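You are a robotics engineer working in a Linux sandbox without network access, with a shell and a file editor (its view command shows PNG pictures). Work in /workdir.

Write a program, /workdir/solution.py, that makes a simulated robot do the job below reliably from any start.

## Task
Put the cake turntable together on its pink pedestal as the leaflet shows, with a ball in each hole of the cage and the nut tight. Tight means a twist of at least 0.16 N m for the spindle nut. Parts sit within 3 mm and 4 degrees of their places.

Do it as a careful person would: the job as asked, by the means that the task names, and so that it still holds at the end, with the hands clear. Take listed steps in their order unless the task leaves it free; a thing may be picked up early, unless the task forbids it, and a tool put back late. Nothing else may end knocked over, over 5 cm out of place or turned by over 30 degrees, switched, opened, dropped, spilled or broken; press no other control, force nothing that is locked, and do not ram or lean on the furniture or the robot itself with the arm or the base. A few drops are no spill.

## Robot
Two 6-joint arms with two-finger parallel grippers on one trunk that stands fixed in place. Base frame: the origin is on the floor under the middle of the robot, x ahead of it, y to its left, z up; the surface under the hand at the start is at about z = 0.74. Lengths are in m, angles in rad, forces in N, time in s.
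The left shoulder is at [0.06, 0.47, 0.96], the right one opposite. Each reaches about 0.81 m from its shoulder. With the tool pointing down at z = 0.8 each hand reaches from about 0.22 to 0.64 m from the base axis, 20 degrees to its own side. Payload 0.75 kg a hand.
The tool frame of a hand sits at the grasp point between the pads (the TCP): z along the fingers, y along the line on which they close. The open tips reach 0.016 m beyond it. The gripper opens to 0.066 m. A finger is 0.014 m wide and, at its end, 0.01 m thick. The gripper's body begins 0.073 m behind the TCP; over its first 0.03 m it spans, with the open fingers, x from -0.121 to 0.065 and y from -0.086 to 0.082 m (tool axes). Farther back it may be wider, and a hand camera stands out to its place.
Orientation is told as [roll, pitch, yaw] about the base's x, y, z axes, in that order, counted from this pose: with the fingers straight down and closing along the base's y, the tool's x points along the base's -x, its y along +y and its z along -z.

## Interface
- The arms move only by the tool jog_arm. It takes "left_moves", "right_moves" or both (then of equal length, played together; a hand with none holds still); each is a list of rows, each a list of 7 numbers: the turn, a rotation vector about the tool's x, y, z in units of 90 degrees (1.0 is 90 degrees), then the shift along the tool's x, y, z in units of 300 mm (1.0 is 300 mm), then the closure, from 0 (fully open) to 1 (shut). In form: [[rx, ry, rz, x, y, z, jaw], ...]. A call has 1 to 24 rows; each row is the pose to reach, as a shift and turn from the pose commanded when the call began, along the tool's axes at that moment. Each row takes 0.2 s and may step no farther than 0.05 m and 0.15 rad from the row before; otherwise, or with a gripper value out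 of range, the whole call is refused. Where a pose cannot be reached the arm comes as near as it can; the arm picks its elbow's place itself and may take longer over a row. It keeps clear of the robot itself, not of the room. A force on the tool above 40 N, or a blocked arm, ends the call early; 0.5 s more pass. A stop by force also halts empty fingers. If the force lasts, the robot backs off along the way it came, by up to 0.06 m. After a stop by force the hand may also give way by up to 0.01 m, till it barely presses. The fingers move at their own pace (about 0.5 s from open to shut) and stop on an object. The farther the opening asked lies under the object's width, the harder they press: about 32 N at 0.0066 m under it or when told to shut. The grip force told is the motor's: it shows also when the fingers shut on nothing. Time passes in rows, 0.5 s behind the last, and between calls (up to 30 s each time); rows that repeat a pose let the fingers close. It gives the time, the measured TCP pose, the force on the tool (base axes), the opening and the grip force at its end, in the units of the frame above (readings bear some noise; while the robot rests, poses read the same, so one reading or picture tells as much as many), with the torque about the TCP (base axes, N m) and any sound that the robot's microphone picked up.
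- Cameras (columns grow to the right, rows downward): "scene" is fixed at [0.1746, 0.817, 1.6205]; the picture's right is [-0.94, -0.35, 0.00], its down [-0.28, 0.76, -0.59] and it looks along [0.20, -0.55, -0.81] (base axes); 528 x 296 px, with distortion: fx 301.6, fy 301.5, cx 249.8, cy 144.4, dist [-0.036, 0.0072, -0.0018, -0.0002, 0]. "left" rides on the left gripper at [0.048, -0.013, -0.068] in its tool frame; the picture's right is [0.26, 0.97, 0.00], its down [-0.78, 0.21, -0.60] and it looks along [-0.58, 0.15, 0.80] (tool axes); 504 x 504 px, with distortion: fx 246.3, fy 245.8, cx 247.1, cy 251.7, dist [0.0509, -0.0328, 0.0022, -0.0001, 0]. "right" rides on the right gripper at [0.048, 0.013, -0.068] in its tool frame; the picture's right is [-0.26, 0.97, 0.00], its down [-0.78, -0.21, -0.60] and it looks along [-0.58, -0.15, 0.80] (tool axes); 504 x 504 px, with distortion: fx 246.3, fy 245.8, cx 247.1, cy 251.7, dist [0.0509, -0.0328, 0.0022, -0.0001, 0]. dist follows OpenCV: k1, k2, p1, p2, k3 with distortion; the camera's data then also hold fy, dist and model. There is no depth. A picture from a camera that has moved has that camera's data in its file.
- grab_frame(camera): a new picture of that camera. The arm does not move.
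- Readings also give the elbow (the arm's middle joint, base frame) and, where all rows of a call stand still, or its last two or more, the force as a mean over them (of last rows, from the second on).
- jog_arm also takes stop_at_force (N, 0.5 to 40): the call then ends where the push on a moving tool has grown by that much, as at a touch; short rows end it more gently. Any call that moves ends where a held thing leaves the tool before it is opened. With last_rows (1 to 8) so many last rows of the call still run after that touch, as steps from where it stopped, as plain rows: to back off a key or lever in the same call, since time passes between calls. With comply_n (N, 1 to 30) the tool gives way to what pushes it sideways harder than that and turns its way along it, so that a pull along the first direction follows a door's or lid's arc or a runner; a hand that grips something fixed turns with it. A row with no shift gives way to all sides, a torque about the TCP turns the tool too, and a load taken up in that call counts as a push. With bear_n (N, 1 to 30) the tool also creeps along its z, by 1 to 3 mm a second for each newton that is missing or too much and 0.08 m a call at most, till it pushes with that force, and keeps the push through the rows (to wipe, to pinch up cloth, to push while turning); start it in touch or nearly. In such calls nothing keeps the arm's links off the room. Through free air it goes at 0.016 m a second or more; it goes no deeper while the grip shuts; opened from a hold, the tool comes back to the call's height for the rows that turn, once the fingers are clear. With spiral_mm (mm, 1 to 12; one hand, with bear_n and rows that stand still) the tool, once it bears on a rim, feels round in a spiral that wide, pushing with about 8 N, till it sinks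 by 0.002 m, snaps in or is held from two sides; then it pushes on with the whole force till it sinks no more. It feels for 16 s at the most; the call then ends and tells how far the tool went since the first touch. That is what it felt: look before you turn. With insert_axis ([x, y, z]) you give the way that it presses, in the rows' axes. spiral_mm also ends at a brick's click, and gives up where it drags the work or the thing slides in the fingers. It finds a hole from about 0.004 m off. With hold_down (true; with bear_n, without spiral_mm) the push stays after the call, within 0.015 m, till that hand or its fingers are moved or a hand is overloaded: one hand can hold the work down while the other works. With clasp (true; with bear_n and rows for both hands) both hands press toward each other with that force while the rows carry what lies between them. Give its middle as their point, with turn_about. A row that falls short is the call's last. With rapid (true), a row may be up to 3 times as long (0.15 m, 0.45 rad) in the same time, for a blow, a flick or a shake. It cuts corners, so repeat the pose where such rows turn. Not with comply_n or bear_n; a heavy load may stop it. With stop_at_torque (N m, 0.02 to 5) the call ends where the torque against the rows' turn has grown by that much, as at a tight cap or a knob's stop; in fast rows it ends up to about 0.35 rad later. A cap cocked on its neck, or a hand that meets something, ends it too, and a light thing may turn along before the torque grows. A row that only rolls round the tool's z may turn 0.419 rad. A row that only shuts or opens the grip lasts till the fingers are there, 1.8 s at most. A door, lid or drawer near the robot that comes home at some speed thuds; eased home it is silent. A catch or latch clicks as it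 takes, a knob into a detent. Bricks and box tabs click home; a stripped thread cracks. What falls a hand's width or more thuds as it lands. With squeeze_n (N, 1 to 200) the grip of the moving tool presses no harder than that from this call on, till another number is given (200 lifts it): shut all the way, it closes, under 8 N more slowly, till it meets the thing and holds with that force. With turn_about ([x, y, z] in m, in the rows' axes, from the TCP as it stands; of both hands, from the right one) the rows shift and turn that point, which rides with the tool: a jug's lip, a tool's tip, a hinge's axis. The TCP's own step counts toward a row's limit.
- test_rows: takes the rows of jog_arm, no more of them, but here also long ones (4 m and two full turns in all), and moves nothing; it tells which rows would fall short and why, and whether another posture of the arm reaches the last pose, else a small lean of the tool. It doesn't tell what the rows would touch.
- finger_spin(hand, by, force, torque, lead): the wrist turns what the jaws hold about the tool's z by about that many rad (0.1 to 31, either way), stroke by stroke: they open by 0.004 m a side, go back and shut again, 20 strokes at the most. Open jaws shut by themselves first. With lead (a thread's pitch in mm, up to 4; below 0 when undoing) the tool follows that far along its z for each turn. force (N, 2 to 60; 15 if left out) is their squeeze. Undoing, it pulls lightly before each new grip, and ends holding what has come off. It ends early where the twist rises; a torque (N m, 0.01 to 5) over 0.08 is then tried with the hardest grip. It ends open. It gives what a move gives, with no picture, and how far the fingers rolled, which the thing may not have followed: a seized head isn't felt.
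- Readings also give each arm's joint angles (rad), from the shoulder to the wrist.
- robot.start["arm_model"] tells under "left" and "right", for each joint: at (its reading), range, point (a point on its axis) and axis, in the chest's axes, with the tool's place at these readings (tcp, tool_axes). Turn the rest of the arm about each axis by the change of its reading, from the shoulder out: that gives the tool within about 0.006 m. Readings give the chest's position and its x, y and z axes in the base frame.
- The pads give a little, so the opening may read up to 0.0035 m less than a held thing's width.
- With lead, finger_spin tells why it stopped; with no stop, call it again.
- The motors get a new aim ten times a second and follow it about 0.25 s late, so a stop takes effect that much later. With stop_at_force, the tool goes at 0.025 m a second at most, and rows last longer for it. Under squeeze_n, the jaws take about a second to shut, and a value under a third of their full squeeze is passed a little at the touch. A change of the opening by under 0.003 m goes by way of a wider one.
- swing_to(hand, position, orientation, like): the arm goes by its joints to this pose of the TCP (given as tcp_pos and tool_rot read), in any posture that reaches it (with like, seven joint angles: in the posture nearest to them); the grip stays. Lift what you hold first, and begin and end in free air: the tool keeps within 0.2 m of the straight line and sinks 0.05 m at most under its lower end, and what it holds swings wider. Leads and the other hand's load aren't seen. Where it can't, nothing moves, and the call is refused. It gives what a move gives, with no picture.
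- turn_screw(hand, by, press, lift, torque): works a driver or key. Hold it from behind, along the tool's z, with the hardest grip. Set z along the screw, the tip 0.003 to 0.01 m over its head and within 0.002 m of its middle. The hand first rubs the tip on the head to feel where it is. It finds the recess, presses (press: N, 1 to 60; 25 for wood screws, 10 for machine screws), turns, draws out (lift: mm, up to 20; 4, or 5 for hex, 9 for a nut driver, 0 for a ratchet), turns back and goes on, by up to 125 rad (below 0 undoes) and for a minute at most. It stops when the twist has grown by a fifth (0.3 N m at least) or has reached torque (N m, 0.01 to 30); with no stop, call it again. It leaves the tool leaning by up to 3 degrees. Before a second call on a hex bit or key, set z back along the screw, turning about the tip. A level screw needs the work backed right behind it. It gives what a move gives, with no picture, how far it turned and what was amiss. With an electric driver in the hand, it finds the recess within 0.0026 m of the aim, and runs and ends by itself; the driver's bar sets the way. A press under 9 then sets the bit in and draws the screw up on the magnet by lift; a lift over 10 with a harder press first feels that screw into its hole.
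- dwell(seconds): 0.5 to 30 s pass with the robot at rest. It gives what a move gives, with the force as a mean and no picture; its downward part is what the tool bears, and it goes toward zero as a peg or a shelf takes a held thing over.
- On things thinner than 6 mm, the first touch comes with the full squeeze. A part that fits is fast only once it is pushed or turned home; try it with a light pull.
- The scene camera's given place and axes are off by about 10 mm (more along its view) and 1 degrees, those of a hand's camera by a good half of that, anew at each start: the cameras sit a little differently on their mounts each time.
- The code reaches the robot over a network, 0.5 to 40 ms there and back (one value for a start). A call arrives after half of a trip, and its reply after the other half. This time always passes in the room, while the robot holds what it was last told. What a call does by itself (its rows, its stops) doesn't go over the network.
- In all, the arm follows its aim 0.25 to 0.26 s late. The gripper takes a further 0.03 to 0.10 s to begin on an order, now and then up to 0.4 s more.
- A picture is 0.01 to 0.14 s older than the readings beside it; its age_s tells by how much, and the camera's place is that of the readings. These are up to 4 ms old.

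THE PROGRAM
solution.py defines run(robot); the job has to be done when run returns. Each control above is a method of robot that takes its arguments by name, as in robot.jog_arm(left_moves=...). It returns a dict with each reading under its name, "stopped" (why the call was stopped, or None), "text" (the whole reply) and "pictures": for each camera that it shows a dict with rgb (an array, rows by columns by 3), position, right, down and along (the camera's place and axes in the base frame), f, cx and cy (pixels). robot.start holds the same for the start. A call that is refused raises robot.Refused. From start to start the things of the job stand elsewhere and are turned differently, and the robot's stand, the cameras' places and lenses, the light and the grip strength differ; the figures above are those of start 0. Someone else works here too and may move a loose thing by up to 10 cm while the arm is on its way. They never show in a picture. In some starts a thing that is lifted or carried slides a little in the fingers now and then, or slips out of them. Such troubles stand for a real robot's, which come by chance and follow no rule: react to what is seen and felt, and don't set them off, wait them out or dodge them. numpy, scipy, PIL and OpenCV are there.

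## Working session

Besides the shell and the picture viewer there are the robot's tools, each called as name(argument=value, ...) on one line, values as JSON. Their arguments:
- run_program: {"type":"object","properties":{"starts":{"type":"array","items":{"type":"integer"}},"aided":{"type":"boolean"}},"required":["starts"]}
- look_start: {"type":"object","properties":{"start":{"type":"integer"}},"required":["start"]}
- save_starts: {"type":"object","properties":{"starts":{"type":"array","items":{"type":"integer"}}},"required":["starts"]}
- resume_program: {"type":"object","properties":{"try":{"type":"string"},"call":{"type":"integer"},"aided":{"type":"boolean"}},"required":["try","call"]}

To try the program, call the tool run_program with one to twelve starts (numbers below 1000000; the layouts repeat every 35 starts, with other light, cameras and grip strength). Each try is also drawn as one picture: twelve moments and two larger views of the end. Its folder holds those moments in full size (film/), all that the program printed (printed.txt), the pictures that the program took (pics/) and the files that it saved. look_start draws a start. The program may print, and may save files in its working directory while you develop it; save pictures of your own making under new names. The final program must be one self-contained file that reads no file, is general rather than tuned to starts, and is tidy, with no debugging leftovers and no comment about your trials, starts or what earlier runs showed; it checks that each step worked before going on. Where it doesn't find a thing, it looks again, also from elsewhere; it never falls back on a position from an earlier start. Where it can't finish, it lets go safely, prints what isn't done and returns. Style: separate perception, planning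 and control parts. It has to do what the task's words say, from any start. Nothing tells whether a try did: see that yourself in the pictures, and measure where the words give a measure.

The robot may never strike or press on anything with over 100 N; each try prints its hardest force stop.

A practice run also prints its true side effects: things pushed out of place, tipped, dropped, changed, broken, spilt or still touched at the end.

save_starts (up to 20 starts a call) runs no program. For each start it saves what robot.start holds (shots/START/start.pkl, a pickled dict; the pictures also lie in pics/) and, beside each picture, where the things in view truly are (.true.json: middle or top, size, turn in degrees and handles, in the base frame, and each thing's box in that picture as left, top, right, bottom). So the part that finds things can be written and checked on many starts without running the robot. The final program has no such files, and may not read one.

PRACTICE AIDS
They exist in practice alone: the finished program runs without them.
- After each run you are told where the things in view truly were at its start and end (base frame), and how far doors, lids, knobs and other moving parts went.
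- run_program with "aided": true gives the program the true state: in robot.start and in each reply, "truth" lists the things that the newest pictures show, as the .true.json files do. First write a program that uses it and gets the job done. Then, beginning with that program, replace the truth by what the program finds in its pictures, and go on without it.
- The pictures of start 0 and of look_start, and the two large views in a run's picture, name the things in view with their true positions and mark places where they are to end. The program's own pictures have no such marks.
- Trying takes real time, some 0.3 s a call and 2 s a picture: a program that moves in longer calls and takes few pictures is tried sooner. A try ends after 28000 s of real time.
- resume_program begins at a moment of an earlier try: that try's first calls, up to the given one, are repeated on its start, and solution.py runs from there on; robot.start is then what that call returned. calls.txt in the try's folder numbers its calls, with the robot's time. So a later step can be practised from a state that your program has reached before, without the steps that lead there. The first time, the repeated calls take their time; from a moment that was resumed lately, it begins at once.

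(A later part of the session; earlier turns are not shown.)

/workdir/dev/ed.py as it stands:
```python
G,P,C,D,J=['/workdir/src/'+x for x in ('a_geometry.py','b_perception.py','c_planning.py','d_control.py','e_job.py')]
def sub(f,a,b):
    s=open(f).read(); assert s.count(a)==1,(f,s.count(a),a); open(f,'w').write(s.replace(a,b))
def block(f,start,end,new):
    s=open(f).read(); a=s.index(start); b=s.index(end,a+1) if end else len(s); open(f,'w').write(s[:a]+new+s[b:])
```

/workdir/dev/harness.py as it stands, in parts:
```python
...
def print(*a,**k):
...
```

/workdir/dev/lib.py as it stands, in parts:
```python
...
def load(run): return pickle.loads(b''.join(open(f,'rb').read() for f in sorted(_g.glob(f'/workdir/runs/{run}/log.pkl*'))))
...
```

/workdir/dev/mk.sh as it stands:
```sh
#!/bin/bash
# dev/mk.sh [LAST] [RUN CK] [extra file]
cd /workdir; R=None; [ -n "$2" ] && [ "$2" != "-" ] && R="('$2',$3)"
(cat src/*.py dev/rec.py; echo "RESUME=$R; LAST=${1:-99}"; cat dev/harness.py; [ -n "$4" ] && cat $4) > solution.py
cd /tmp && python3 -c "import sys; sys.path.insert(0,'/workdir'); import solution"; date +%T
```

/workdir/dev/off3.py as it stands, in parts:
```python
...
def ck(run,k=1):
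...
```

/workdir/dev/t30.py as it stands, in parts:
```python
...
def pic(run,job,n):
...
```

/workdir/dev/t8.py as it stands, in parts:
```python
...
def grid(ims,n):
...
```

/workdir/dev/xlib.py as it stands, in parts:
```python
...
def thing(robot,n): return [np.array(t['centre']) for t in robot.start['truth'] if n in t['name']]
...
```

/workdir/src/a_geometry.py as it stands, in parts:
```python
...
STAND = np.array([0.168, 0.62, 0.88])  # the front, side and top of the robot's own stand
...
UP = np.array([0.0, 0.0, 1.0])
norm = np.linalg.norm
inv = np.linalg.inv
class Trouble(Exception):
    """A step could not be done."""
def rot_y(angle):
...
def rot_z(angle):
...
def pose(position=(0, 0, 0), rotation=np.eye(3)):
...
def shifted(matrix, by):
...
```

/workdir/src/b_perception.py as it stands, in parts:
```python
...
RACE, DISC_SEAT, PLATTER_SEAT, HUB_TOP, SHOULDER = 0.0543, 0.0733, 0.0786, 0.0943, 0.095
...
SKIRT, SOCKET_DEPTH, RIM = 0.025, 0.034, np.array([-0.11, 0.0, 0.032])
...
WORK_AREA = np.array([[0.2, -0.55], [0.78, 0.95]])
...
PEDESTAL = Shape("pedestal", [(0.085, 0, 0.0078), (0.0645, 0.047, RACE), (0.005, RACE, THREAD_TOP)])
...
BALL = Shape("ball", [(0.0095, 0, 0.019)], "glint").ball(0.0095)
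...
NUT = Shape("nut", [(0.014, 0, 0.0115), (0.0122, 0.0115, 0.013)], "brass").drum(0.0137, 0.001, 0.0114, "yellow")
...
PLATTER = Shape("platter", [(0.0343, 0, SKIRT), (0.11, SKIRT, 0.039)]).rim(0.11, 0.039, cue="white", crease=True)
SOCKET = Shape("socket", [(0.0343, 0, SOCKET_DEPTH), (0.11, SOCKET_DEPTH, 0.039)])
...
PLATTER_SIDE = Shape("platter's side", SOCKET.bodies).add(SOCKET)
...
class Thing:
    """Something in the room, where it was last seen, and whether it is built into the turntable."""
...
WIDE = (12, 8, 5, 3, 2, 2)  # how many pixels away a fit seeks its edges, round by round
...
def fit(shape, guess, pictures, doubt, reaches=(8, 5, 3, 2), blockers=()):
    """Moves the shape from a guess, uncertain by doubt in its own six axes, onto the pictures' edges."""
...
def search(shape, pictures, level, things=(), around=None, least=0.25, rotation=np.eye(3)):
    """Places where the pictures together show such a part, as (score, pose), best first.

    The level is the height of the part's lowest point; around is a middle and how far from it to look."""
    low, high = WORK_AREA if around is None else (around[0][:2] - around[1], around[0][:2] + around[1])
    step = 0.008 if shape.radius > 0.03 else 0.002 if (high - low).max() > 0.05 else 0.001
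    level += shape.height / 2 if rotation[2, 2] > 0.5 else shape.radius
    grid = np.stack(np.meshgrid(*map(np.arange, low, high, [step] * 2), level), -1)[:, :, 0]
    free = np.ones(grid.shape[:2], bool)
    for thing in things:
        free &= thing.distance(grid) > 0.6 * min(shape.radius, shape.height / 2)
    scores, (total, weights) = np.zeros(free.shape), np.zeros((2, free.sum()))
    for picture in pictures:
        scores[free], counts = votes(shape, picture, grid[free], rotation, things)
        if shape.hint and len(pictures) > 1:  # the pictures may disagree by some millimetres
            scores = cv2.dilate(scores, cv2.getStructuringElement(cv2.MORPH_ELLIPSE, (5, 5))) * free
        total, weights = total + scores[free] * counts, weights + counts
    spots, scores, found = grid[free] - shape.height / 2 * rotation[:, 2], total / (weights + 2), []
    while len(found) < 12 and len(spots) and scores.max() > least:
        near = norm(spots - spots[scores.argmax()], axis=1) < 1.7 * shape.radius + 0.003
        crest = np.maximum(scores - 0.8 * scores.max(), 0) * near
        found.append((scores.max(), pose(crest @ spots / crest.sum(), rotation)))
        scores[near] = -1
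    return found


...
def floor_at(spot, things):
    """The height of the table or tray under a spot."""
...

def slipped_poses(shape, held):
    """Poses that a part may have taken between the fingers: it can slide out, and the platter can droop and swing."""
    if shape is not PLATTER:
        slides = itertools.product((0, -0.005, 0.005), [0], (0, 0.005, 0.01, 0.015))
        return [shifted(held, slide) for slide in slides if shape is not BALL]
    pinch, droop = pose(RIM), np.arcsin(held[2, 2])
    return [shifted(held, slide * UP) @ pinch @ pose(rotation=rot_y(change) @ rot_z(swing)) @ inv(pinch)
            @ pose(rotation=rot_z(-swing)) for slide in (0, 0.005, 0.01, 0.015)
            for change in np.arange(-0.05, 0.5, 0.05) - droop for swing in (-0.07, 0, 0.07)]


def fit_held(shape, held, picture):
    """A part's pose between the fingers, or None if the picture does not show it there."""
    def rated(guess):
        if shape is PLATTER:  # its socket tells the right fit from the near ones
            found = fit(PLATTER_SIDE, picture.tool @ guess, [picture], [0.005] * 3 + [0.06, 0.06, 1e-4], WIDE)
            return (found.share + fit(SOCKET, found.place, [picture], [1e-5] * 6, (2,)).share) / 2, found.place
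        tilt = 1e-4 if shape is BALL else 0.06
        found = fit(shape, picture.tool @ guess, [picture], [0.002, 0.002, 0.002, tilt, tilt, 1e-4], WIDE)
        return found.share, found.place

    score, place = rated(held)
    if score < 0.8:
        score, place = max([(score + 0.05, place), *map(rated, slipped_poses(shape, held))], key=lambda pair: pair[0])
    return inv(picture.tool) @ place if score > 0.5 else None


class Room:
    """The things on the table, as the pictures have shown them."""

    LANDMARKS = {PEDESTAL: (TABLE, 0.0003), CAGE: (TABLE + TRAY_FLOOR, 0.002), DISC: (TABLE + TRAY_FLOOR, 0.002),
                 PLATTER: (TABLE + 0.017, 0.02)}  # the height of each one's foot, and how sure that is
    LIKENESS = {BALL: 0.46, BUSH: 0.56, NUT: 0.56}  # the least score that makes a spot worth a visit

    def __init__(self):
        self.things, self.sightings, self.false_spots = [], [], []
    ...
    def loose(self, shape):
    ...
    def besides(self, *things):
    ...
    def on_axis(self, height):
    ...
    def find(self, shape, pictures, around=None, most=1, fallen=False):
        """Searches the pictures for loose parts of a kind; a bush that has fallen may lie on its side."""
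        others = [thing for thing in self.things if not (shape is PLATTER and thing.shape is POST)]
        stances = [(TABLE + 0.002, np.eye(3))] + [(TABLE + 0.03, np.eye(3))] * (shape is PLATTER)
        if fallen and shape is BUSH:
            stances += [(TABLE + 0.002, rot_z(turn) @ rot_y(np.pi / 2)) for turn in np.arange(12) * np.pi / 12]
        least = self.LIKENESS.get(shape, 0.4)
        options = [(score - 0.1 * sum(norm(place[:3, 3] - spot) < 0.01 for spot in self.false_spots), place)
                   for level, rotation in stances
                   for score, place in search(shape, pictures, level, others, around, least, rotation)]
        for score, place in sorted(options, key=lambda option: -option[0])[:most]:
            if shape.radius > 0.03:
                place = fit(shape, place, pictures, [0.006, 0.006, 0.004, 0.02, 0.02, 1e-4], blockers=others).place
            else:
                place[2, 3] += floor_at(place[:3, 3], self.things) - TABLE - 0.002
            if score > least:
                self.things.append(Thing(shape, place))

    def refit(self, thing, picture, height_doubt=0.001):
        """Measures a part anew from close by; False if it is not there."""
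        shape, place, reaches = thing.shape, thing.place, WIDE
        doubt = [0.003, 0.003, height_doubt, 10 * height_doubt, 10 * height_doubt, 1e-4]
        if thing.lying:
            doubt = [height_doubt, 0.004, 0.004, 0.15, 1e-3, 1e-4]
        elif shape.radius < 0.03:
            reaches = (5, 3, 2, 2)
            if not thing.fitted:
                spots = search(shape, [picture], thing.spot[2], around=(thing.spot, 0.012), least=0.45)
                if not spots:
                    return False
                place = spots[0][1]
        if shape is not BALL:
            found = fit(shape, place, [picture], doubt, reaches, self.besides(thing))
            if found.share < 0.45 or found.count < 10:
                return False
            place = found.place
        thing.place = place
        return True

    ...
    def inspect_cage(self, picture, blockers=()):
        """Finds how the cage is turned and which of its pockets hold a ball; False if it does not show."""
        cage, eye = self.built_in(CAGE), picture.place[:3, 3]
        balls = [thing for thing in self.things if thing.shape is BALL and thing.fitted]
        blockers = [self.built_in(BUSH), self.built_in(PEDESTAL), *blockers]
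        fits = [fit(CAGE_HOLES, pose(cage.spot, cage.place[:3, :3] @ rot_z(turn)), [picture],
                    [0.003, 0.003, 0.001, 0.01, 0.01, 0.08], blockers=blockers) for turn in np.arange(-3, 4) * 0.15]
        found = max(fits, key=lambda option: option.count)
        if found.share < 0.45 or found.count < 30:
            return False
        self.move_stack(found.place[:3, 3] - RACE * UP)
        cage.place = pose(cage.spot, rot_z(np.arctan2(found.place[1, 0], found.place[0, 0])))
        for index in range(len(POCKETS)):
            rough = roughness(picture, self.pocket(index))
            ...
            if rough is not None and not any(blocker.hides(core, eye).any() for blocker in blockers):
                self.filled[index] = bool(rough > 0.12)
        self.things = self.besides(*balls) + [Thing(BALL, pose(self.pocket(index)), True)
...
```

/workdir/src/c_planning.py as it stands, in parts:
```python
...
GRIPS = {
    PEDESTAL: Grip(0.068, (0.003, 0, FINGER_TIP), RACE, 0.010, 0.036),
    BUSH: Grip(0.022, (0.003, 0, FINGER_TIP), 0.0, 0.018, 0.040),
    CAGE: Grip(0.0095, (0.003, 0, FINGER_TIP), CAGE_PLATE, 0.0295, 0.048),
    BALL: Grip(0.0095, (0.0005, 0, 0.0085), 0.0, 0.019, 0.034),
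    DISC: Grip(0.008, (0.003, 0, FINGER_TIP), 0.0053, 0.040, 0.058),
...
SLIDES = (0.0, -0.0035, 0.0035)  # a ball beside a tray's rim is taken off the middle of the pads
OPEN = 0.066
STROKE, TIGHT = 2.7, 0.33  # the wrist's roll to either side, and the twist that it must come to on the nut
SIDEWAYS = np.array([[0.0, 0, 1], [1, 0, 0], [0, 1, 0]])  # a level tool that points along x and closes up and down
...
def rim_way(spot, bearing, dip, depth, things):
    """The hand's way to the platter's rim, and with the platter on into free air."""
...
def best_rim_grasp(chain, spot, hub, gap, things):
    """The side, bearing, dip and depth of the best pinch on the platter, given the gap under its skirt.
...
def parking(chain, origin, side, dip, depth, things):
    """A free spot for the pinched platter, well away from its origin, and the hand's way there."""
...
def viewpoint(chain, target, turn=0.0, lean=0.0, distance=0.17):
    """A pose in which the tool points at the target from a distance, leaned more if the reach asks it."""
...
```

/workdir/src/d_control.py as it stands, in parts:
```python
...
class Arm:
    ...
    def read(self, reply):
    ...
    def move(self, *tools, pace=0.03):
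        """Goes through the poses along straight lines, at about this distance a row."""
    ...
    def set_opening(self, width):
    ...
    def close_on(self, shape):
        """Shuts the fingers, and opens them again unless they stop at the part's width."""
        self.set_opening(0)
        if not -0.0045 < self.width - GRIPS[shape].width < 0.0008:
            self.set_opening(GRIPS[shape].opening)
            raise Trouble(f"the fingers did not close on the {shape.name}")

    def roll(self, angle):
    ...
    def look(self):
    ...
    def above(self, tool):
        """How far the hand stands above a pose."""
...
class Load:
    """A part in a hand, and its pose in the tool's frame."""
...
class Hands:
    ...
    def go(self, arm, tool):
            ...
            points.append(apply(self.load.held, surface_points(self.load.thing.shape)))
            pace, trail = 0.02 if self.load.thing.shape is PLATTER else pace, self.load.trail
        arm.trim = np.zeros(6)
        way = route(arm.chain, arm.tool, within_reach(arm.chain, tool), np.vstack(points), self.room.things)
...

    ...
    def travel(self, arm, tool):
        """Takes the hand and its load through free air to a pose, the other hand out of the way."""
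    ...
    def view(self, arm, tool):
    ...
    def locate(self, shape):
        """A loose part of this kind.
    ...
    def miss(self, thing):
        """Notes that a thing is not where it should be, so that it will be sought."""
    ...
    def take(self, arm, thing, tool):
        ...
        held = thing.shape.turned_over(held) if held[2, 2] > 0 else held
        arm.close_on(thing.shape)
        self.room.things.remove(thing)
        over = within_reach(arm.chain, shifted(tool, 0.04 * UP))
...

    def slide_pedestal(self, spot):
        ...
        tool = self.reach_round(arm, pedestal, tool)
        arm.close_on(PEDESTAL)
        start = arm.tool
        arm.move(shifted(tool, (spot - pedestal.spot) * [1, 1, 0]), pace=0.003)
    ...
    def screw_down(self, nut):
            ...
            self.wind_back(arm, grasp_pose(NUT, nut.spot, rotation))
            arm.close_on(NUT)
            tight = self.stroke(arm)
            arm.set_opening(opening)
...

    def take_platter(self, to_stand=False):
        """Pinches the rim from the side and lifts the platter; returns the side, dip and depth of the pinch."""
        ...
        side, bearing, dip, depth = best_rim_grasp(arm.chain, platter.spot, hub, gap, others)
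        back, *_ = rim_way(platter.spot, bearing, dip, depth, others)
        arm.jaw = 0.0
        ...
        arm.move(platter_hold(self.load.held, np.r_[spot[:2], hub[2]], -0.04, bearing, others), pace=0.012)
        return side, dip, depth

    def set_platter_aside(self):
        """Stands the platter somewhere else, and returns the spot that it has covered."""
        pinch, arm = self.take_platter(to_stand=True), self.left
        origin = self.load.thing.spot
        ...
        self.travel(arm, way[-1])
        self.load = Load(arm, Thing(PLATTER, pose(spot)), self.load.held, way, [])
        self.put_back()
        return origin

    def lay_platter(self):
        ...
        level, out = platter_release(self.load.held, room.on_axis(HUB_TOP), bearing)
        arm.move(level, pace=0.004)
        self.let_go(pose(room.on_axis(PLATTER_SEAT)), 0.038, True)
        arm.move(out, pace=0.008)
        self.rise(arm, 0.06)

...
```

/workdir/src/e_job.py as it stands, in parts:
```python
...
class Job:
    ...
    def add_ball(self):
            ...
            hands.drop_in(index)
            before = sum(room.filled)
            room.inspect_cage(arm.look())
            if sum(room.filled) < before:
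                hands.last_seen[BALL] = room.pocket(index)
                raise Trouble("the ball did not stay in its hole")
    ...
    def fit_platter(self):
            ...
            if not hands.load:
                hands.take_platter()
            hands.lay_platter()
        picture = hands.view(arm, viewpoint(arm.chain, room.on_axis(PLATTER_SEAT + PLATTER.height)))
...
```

View /workdir/view/a.png

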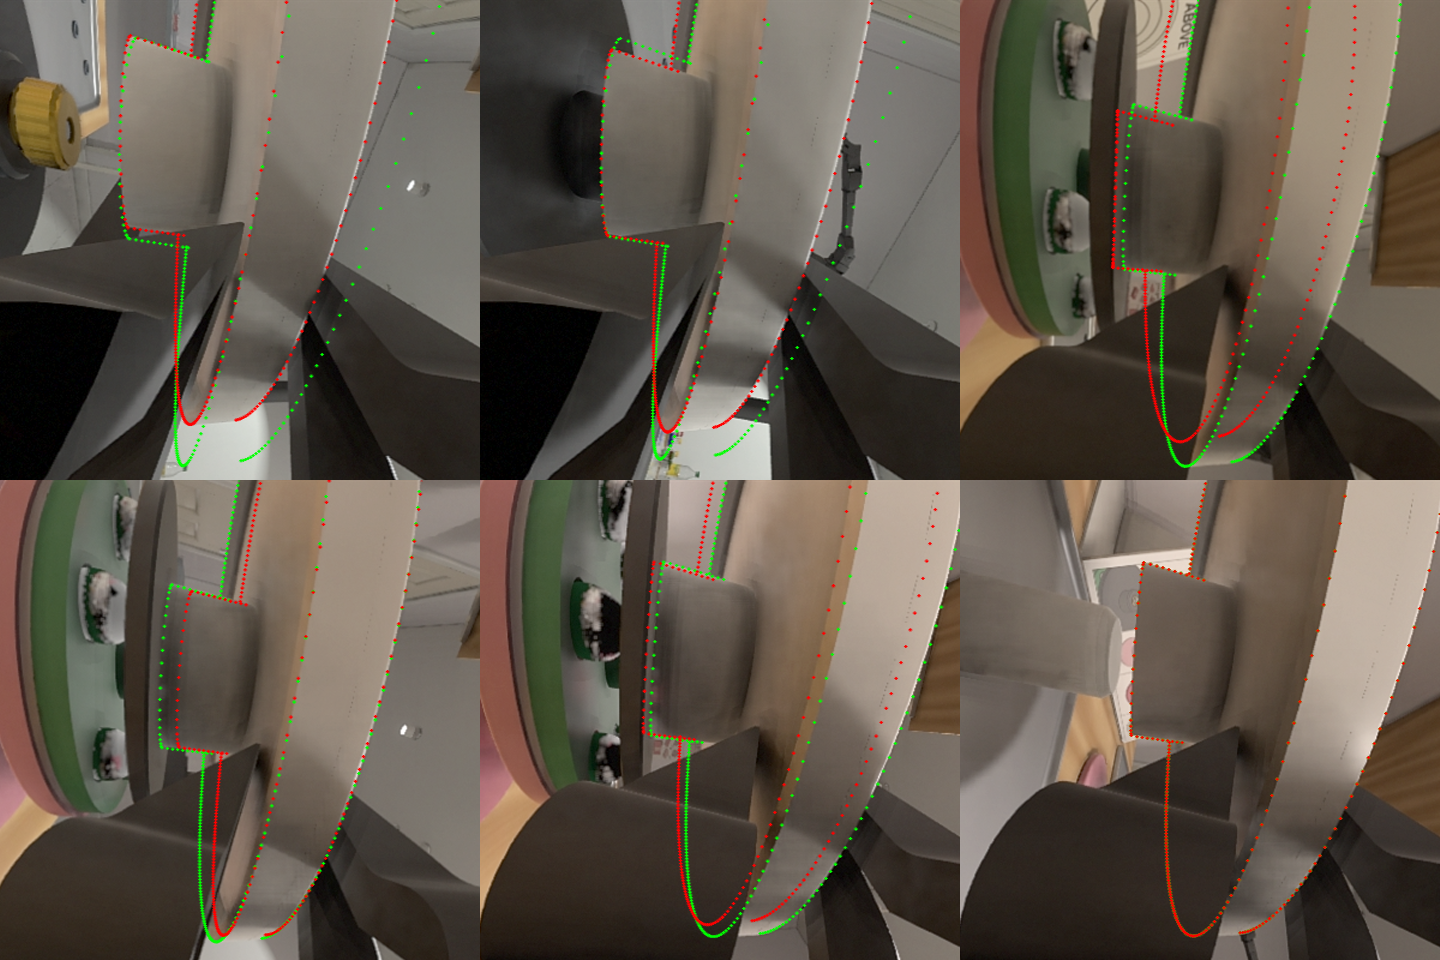

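```bash
cd /workdir/dev; export OMP_NUM_THREADS=1 OPENBLAS_NUM_THREADS=1; cat > /tmp/e3.py <<'EOF'
from ed import *
block(P,'def slipped_poses(','class Room:','''def slipped_poses(shape, held):
    """Poses that a part may have taken between the fingers: it can slide out, and the platter can droop and swing."""
    slides = (0, 0.005, 0.01, 0.015)
    if shape in (BALL, NUT):  # these are too short to slide far
        return []
    if shape is not PLATTER:
        return [shifted(held, slide) for slide in itertools.product((0, -0.005, 0.005), [0], slides)]
    pinch, changes = pose(RIM), np.arange(-0.05, 0.5, 0.05) - np.arcsin(held[2, 2])
    turns = [pinch @ pose(rotation=rot_y(change) @ rot_z(swing)) @ inv(pinch) @ pose(rotation=rot_z(-swing))
             for change in changes for swing in (-0.07, 0, 0.07)]
    return [shifted(held, slide * UP) @ turn for slide in slides for turn in turns]


def fit_held(shape, held, picture):
    """A part's pose between the fingers, or None if the picture does not show it there."""
    def rated(guess):
        if shape is PLATTER:  # its socket tells the right fit from the near ones
            found = fit(PLATTER_SIDE, picture.tool @ guess, [picture], [0.005] * 3 + [0.06, 0.06, 1e-4], WIDE)
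            return 0.75 * found.share + 0.25 * fit(SOCKET, found.place, [picture], [1e-5] * 6, (2,)).share, found.place
        tilt = 1e-4 if shape is BALL else 0.06
        found = fit(shape, picture.tool @ guess, [picture], [0.002, 0.002, 0.002, tilt, tilt, 1e-4], WIDE)
        return found.share, found.place

    score, place = rated(held)
    if score < 0.78:
        score, place = max([(score + 0.08, place), *map(rated, slipped_poses(shape, held))], key=lambda pair: pair[0])
    return inv(picture.tool) @ place if score > 0.53 else None


''')
sub(D,'''        arm.move(level, pace=0.004)
''','''        arm.move(level, pace=0.004)
        if arm.above(level) > 0.008 or arm.width > 0.017:
            raise Trouble("the platter is not down on the disc")
''')
sub(P,'''    low, high = WORK_AREA if around is None else (around[0][:2] - around[1], around[0][:2] + around[1])
''','''    low, high = WORK_AREA if around is None else (around[0][:2] - around[1], around[0][:2] + around[1])
''')
EOF
PYTHONPATH=. python3 /tmp/e3.py; timeout 550 python3 t41.py 027_start{59,125,131,138,110,37,41,43,45,48} 026_start{38,77,81,82,91} > /tmp/o41.txt; grep -v "\[0\.[0-9]* *0\.[0-9 ]*\(\]\| 0\.\)" /tmp/o41.txt | sort -k3,3 -s | cut -c6- | paste - - 
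```

```text
59 56 bush 0.91 21 [0.1 2.2 1.  0.7 1.9]	125 66 bush 0.92 24 [0.2 1.7 0.8 0.5 0.6]
131 56 bush 0.95 21 [0.1 2.8 4.8 3.5 2. ]	138 55 bush 0.91 21 [0.2 2.7 3.1 3.3 2.6]
110 53 bush 0.82 18 [0.2 0.9 5.9 3.5 2.3]	41 53 bush 0.91 21 [0.3 2.9 1.4 3.5 2. ]
43 59 bush 1.00 22 [0.1 2.8 4.9 0.1 1.4]	45 58 bush 0.88 23 [0.1 2.2 1.8 0.1 1.3]
48 50 bush 0.92 22 [0.2 2.3 4.1 3.9 2.1]	38 53 bush 0.81 17 [0.4 2.6 1.9 0.7 1.3]
81 53 bush 0.92 22 [0.4 1.8 1.6 0.8 1.1]	82 54 bush 0.96 22 [0.4 2.3 2.  1.4 2.6]
91 51 bush 0.86 24 [0.2 2.  1.6 2.8 2. ]	38 85 cage 0.92 57 [2.9 2.9 2.9 2.9 2.9]
59 427 nut 0.63 22 [ 0.2  1.  -1.  -1.  11. ]	125 398 nut 0.65 22 [ 0.2  1.6  3.9 -1.  -1. ]
131 345 nut 0.65 22 [ 0.4  0.9  4.1 -1.  -1. ]	138 362 nut 0.65 22 [ 0.4  1.9  3.4 -1.  -1. ]
110 343 nut 0.54 19 [ 0.4  1.4  7.2 -1.  -1. ]	37 293 nut 0.68 23 [ 1.1  2.2  3.1 -1.  -1. ]
41 362 nut 0.67 24 [ 0.2  2.2  2.5 -1.  -1. ]	43 386 nut 0.65 22 [ 0.5  1.3  4.7 -1.  -1. ]
45 359 nut 0.59 20 [ 0.2  2.4  4.5 -1.  -1. ]	48 379 nut 0.62 21 [ 0.7  2.4  3.7 -1.  -1. ]
38 355 nut 0.63 22 [ 0.5  2.4  6.6 -1.  -1. ]	77 367 nut 0.65 22 [ 0.4  1.4 -1.  -1.  -1. ]
81 366 nut 0.58 19 [ 0.3  1.3 -1.  -1.  -1. ]	82 396 nut 0.60 21 [ 0.3  2.   4.6 -1.  -1. ]
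91 340 nut 0.72 26 [ 0.3  1.4  6.2 -1.  -1. ]	125 650 platter 0.69 83 [2.5 2.6]
125 664 platter 0.63 76 [0.1 3.5]	48 640 platter 0.81 112 [0.1 1.2]
48 648 platter 0.67 95 [8.2 8.2]	91 647 platter 0.65 86 [6.8 7. ]
```

```bash
cd /workdir; export OMP_NUM_THREADS=1 OPENBLAS_NUM_THREADS=1; grep -h -B1 "did not stay" runs/02[67]*/dev.txt | cut -c1-150; grep -c "did not stay" runs/02[67]*/dev.txt | grep -v :0; python3 - <<'EOF'
import re,glob,numpy as np
v=[]
for f in glob.glob('/workdir/runs/02[67]*/dev.txt'):
    v+=[float(x) for x in re.findall(r' r (\d\.\d+)',open(f).read())]
h,e=np.histogram(v,np.arange(0,.5,.02)); print(list(zip(e.round(2).tolist(),h.tolist())))
EOF
grep -h "!!" runs/02[67]*/dev.txt | sed 's/^.*!! //' | cut -c1-90 | sort | uniq -c | sort -rn
```

```text
116   fit holes [474.5, 148.8, 794.1] moved [-0.1, 0.2, 0.2] tilt [-5.1, -0.5] 0.472 50
 r 0.26 r 0.05 r None r None r 0.09 r None116 !! Trouble: the ball did not stay in its hole.
--
148   fit holes [475.8, 150.5, 794.7] moved [1.3, 1.8, 0.1] tilt [-1.1, 1.3] 0.426 55
 r None r 0.28 r 0.0 r 0.12 r 0.06 r None148 !! Trouble: the ball did not stay in its hole.
--
126   fit holes [363.5, 170.6, 794.9] moved [-0.3, -0.1, 0.2] tilt [-1.1, 1.4] 0.465 59
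 r 0.28 r 0.02 r None r None r 0.1 r 0.04126 !! Trouble: the ball did not stay in its hole.
runs/027_start41/dev.txt:2
runs/027_start43/dev.txt:1
[(0.0, 118), (0.02, 226), (0.04, 143), (0.06, 80), (0.08, 47), (0.1, 16), (0.12, 11), (0.14, 8), (0.16, 17), (0.18, 45), (0.2, 56), (0.22, 95), (0.24, 93), (0.26, 106), (0.28, 91), (0.3, 40), (0.32, 31), (0.34, 21), (0.36, 14), (0.38, 4), (0.4, 2), (0.42, 0), (0.44, 0), (0.46, 0)]
     26 Trouble: there is no clear way for the hand.
     11 Trouble: the fingers met something beside the ball.
     10 Trouble: no ball can be found.
      7 Trouble: the platter is not where it was.
      7 Trouble: the platter is not on its seat.
      7 Trouble: no nut can be found.
      3 Trouble: there is no room to set the platter aside.
      3 Trouble: the pedestal is not where it was.
      3 Trouble: the ball did not stay in its hole.
      2 Trouble: the left hand does not reach there.
      2 Trouble: the ball is not where it was.
      1 Trouble: the right arm stopped short (stopped in row 5 (right hand): the arm was blocked (
      1 Trouble: the right arm stopped short (stopped in row 1 (right hand): the force on the tool
      1 Trouble: the platter does not go over the hub.
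      1 Trouble: the nut is not where it was.
      1 Trouble: the left arm stopped short (stopped in row 7 (left hand): the held thing left the
      1 Trouble: the left arm stopped short (stopped in row 5 (left hand): the force on the tool p
      1 Trouble: the left arm stopped short (stopped in row 4 (left hand): the held thing left the
      1 Trouble: the left arm stopped short (stopped in row 13 (left hand): the held thing left th
      1 Trouble: the left arm stopped short (row 5 (row 5: joint 6 at its end (1 is at the shoulde
      1 Trouble: the disc is not where it was.
      1 Trouble: row 6 steps farther than a row can; nothing moved.
      1 Trouble: 'NoneType' object is not subscriptable.
```

```bash
cd /workdir/dev; export OMP_NUM_THREADS=1 OPENBLAS_NUM_THREADS=1; cat > /tmp/e4.py <<'EOF'
from ed import *
sub(P,"self.filled[index] = bool(rough > 0.12)","self.filled[index] = bool(rough > (0.12 if self.filled[index] else 0.17))")
sub(P,"    free = np.ones(grid.shape[:2], bool)\n","    free = grid[..., 0] > STAND[0]\n")
sub(P,'''                place = fit(shape, place, pictures, [0.006, 0.006, 0.004, 0.02, 0.02, 1e-4], blockers=others).place
''','''                found = fit(shape, place, pictures, [0.006, 0.006, 0.004, 0.02, 0.02, 1e-4], blockers=others)
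                place, score = found.place, score * (found.share > 0.2)
''')
sub(J,'''            before = sum(room.filled)
            room.inspect_cage(arm.look())
            if sum(room.filled) < before:
''','''            room.inspect_cage(arm.look())
            if not room.filled[index]:
''')
sub(D,'''            pace, trail = 0.02 if self.load.thing.shape is PLATTER else pace, self.load.trail
''','''            pace, trail = PACES.get(self.load.thing.shape, pace), self.load.trail
''')
sub(C,"OPEN = 0.066\n","PACES = {BALL: 0.012, PLATTER: 0.02}  # these are carried more slowly than the rest\nOPEN = 0.066\n")
sub(D,'''        """Shuts the fingers, and opens them again unless they stop at the part's width."""
        self.set_opening(0)
        if not -0.0045 < self.width - GRIPS[shape].width < 0.0008:
            self.set_opening(GRIPS[shape].opening)
            raise Trouble(f"the fingers did not close on the {shape.name}")
''','''        """Shuts the fingers; unless they stop at the part's width, opens them again and returns False."""
        self.set_opening(0)
        holds = -0.0045 < self.width - GRIPS[shape].width < 0.0008
        if not holds:
            self.set_opening(GRIPS[shape].opening)
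        return holds
''')
sub(D,'''        arm.close_on(thing.shape)
''','''        if not arm.close_on(thing.shape):
            self.miss(thing)
''')
sub(D,'''        arm.close_on(PEDESTAL)
''','''        if not arm.close_on(PEDESTAL):
            self.miss(pedestal)
''')
sub(D,'''            arm.close_on(NUT)
''','''            if not arm.close_on(NUT):
                raise Trouble("the fingers did not close on the nut")
''')
block(D,"    def take_platter(","        back, *_ = rim_way(",'''    def plan_pinch(self, to_stand=False):
        """Looks at the loose platter; returns it, and the side, bearing, dip and depth of the best pinch."""
        arm, room, platter = self.left, self.room, self.locate(PLATTER)
        if not room.refit(platter, self.view(arm, viewpoint(arm.chain, platter.spot + 0.039 * UP)), 0.004):
            self.miss(platter)
        gap = SKIRT if to_stand else SKIRT + platter.spot[2] - floor_at(platter.spot, room.things)
        return platter, *best_rim_grasp(arm.chain, platter.spot, room.on_axis(HUB_TOP), gap, room.besides(platter))

    def take_platter(self, platter, bearing, dip, depth):
        """Pinches the rim from the side and lifts the platter."""
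        arm, room = self.left, self.room
        others, hub = room.besides(platter), room.on_axis(HUB_TOP)
''')
sub(D,"        return side, dip, depth\n","")
block(D,"        pinch, arm = self.take_platter(to_stand=True)","        self.load = Load(arm, Thing(PLATTER",'''        arm, (platter, side, bearing, dip, depth) = self.left, self.plan_pinch(to_stand=True)
        spot, way = parking(arm.chain, platter.spot, side, dip, depth, self.room.besides(platter))
        self.take_platter(platter, bearing, dip, depth)
        self.travel(arm, way[-1])
''')
sub(D,"        return origin\n","        return platter.spot\n")
sub(J,"                hands.take_platter()\n","                platter, _, *pinch = hands.plan_pinch()\n                hands.take_platter(platter, *pinch)\n")
EOF
PYTHONPATH=. python3 /tmp/e4.py; cat > t43.py <<'EOF'
from t30 import *
run='027_start125'; job=ck(run,6); print(open(f'/workdir/runs/{run}/dev.txt').read().split('\n179 !!')[0][-700:])
for n in (177,179):
  try: p=pic(run,job,n)
  except KeyError: continue
  for b in job.room.loose(BALL):
    s=search(BALL,[p],b.spot[2],around=(b.spot,.012),least=.1)
    if s: print(n,b.spot.round(3),round(s[0][0],2),s[0][1][:3,3].round(3),norm(p.place[:3,3]-b.spot).round(3))
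EOF
python3 t43.py
```

```text
d [0.0, 0.7, 0.3] tilt [-1.1, 4.3] 0.54 94
175   fit holes [516.8, 148.9, 794.6] moved [0.1, 0.7, 0.3] tilt [-0.1, 3.9] 0.556 95
175   fit holes [516.8, 148.9, 794.7] moved [0.1, 0.7, 0.4] tilt [1.3, 3.6] 0.882 150
175   fit holes [516.9, 148.9, 794.7] moved [0.1, 0.7, 0.4] tilt [1.4, 3.6] 0.882 150
175   fit holes [516.8, 148.9, 794.6] moved [0.1, 0.7, 0.3] tilt [-0.4, 5.4] 0.549 90
175   fit holes [516.8, 148.9, 794.7] moved [0.1, 0.7, 0.4] tilt [-0.5, 3.6] 0.576 95
 r 0.24 r 0.34 r 0.01 r 0.06 r None r None175 cpu 10.419
175 STEP 6 ball 3
176   r move [448.3, -223.4, 816.5] lean 0.00 miss [-1.2, 0.9, 0.1] w 33.5 
178   r move [448.6, -221.4, 786.5] lean 0.00 miss [-0.4, -0.2, 0.2] w 33.5 
177 [ 0.49 -0.3   0.74] 0.88 [ 0.49 -0.3   0.74] 0.18
177 [ 0.45 -0.22  0.74] 0.64 [ 0.45 -0.22  0.74] 0.146
177 [ 0.56 -0.23  0.74] 0.17 [ 0.55 -0.23  0.74] 0.206
179 [ 0.49 -0.3   0.74] 0.83 [ 0.49 -0.3   0.74] 0.158
179 [ 0.45 -0.22  0.74] 0.47 [ 0.45 -0.22  0.74] 0.117
```

```bash
cd /workdir/dev; python3 - <<'EOF'
from ed import *
sub(P,"around=(thing.spot, 0.012), least=0.45)","around=(thing.spot, 0.012), least=0.38)")
EOF
cd ..; dev/mk.sh 99
```

```text
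17:20:56
```

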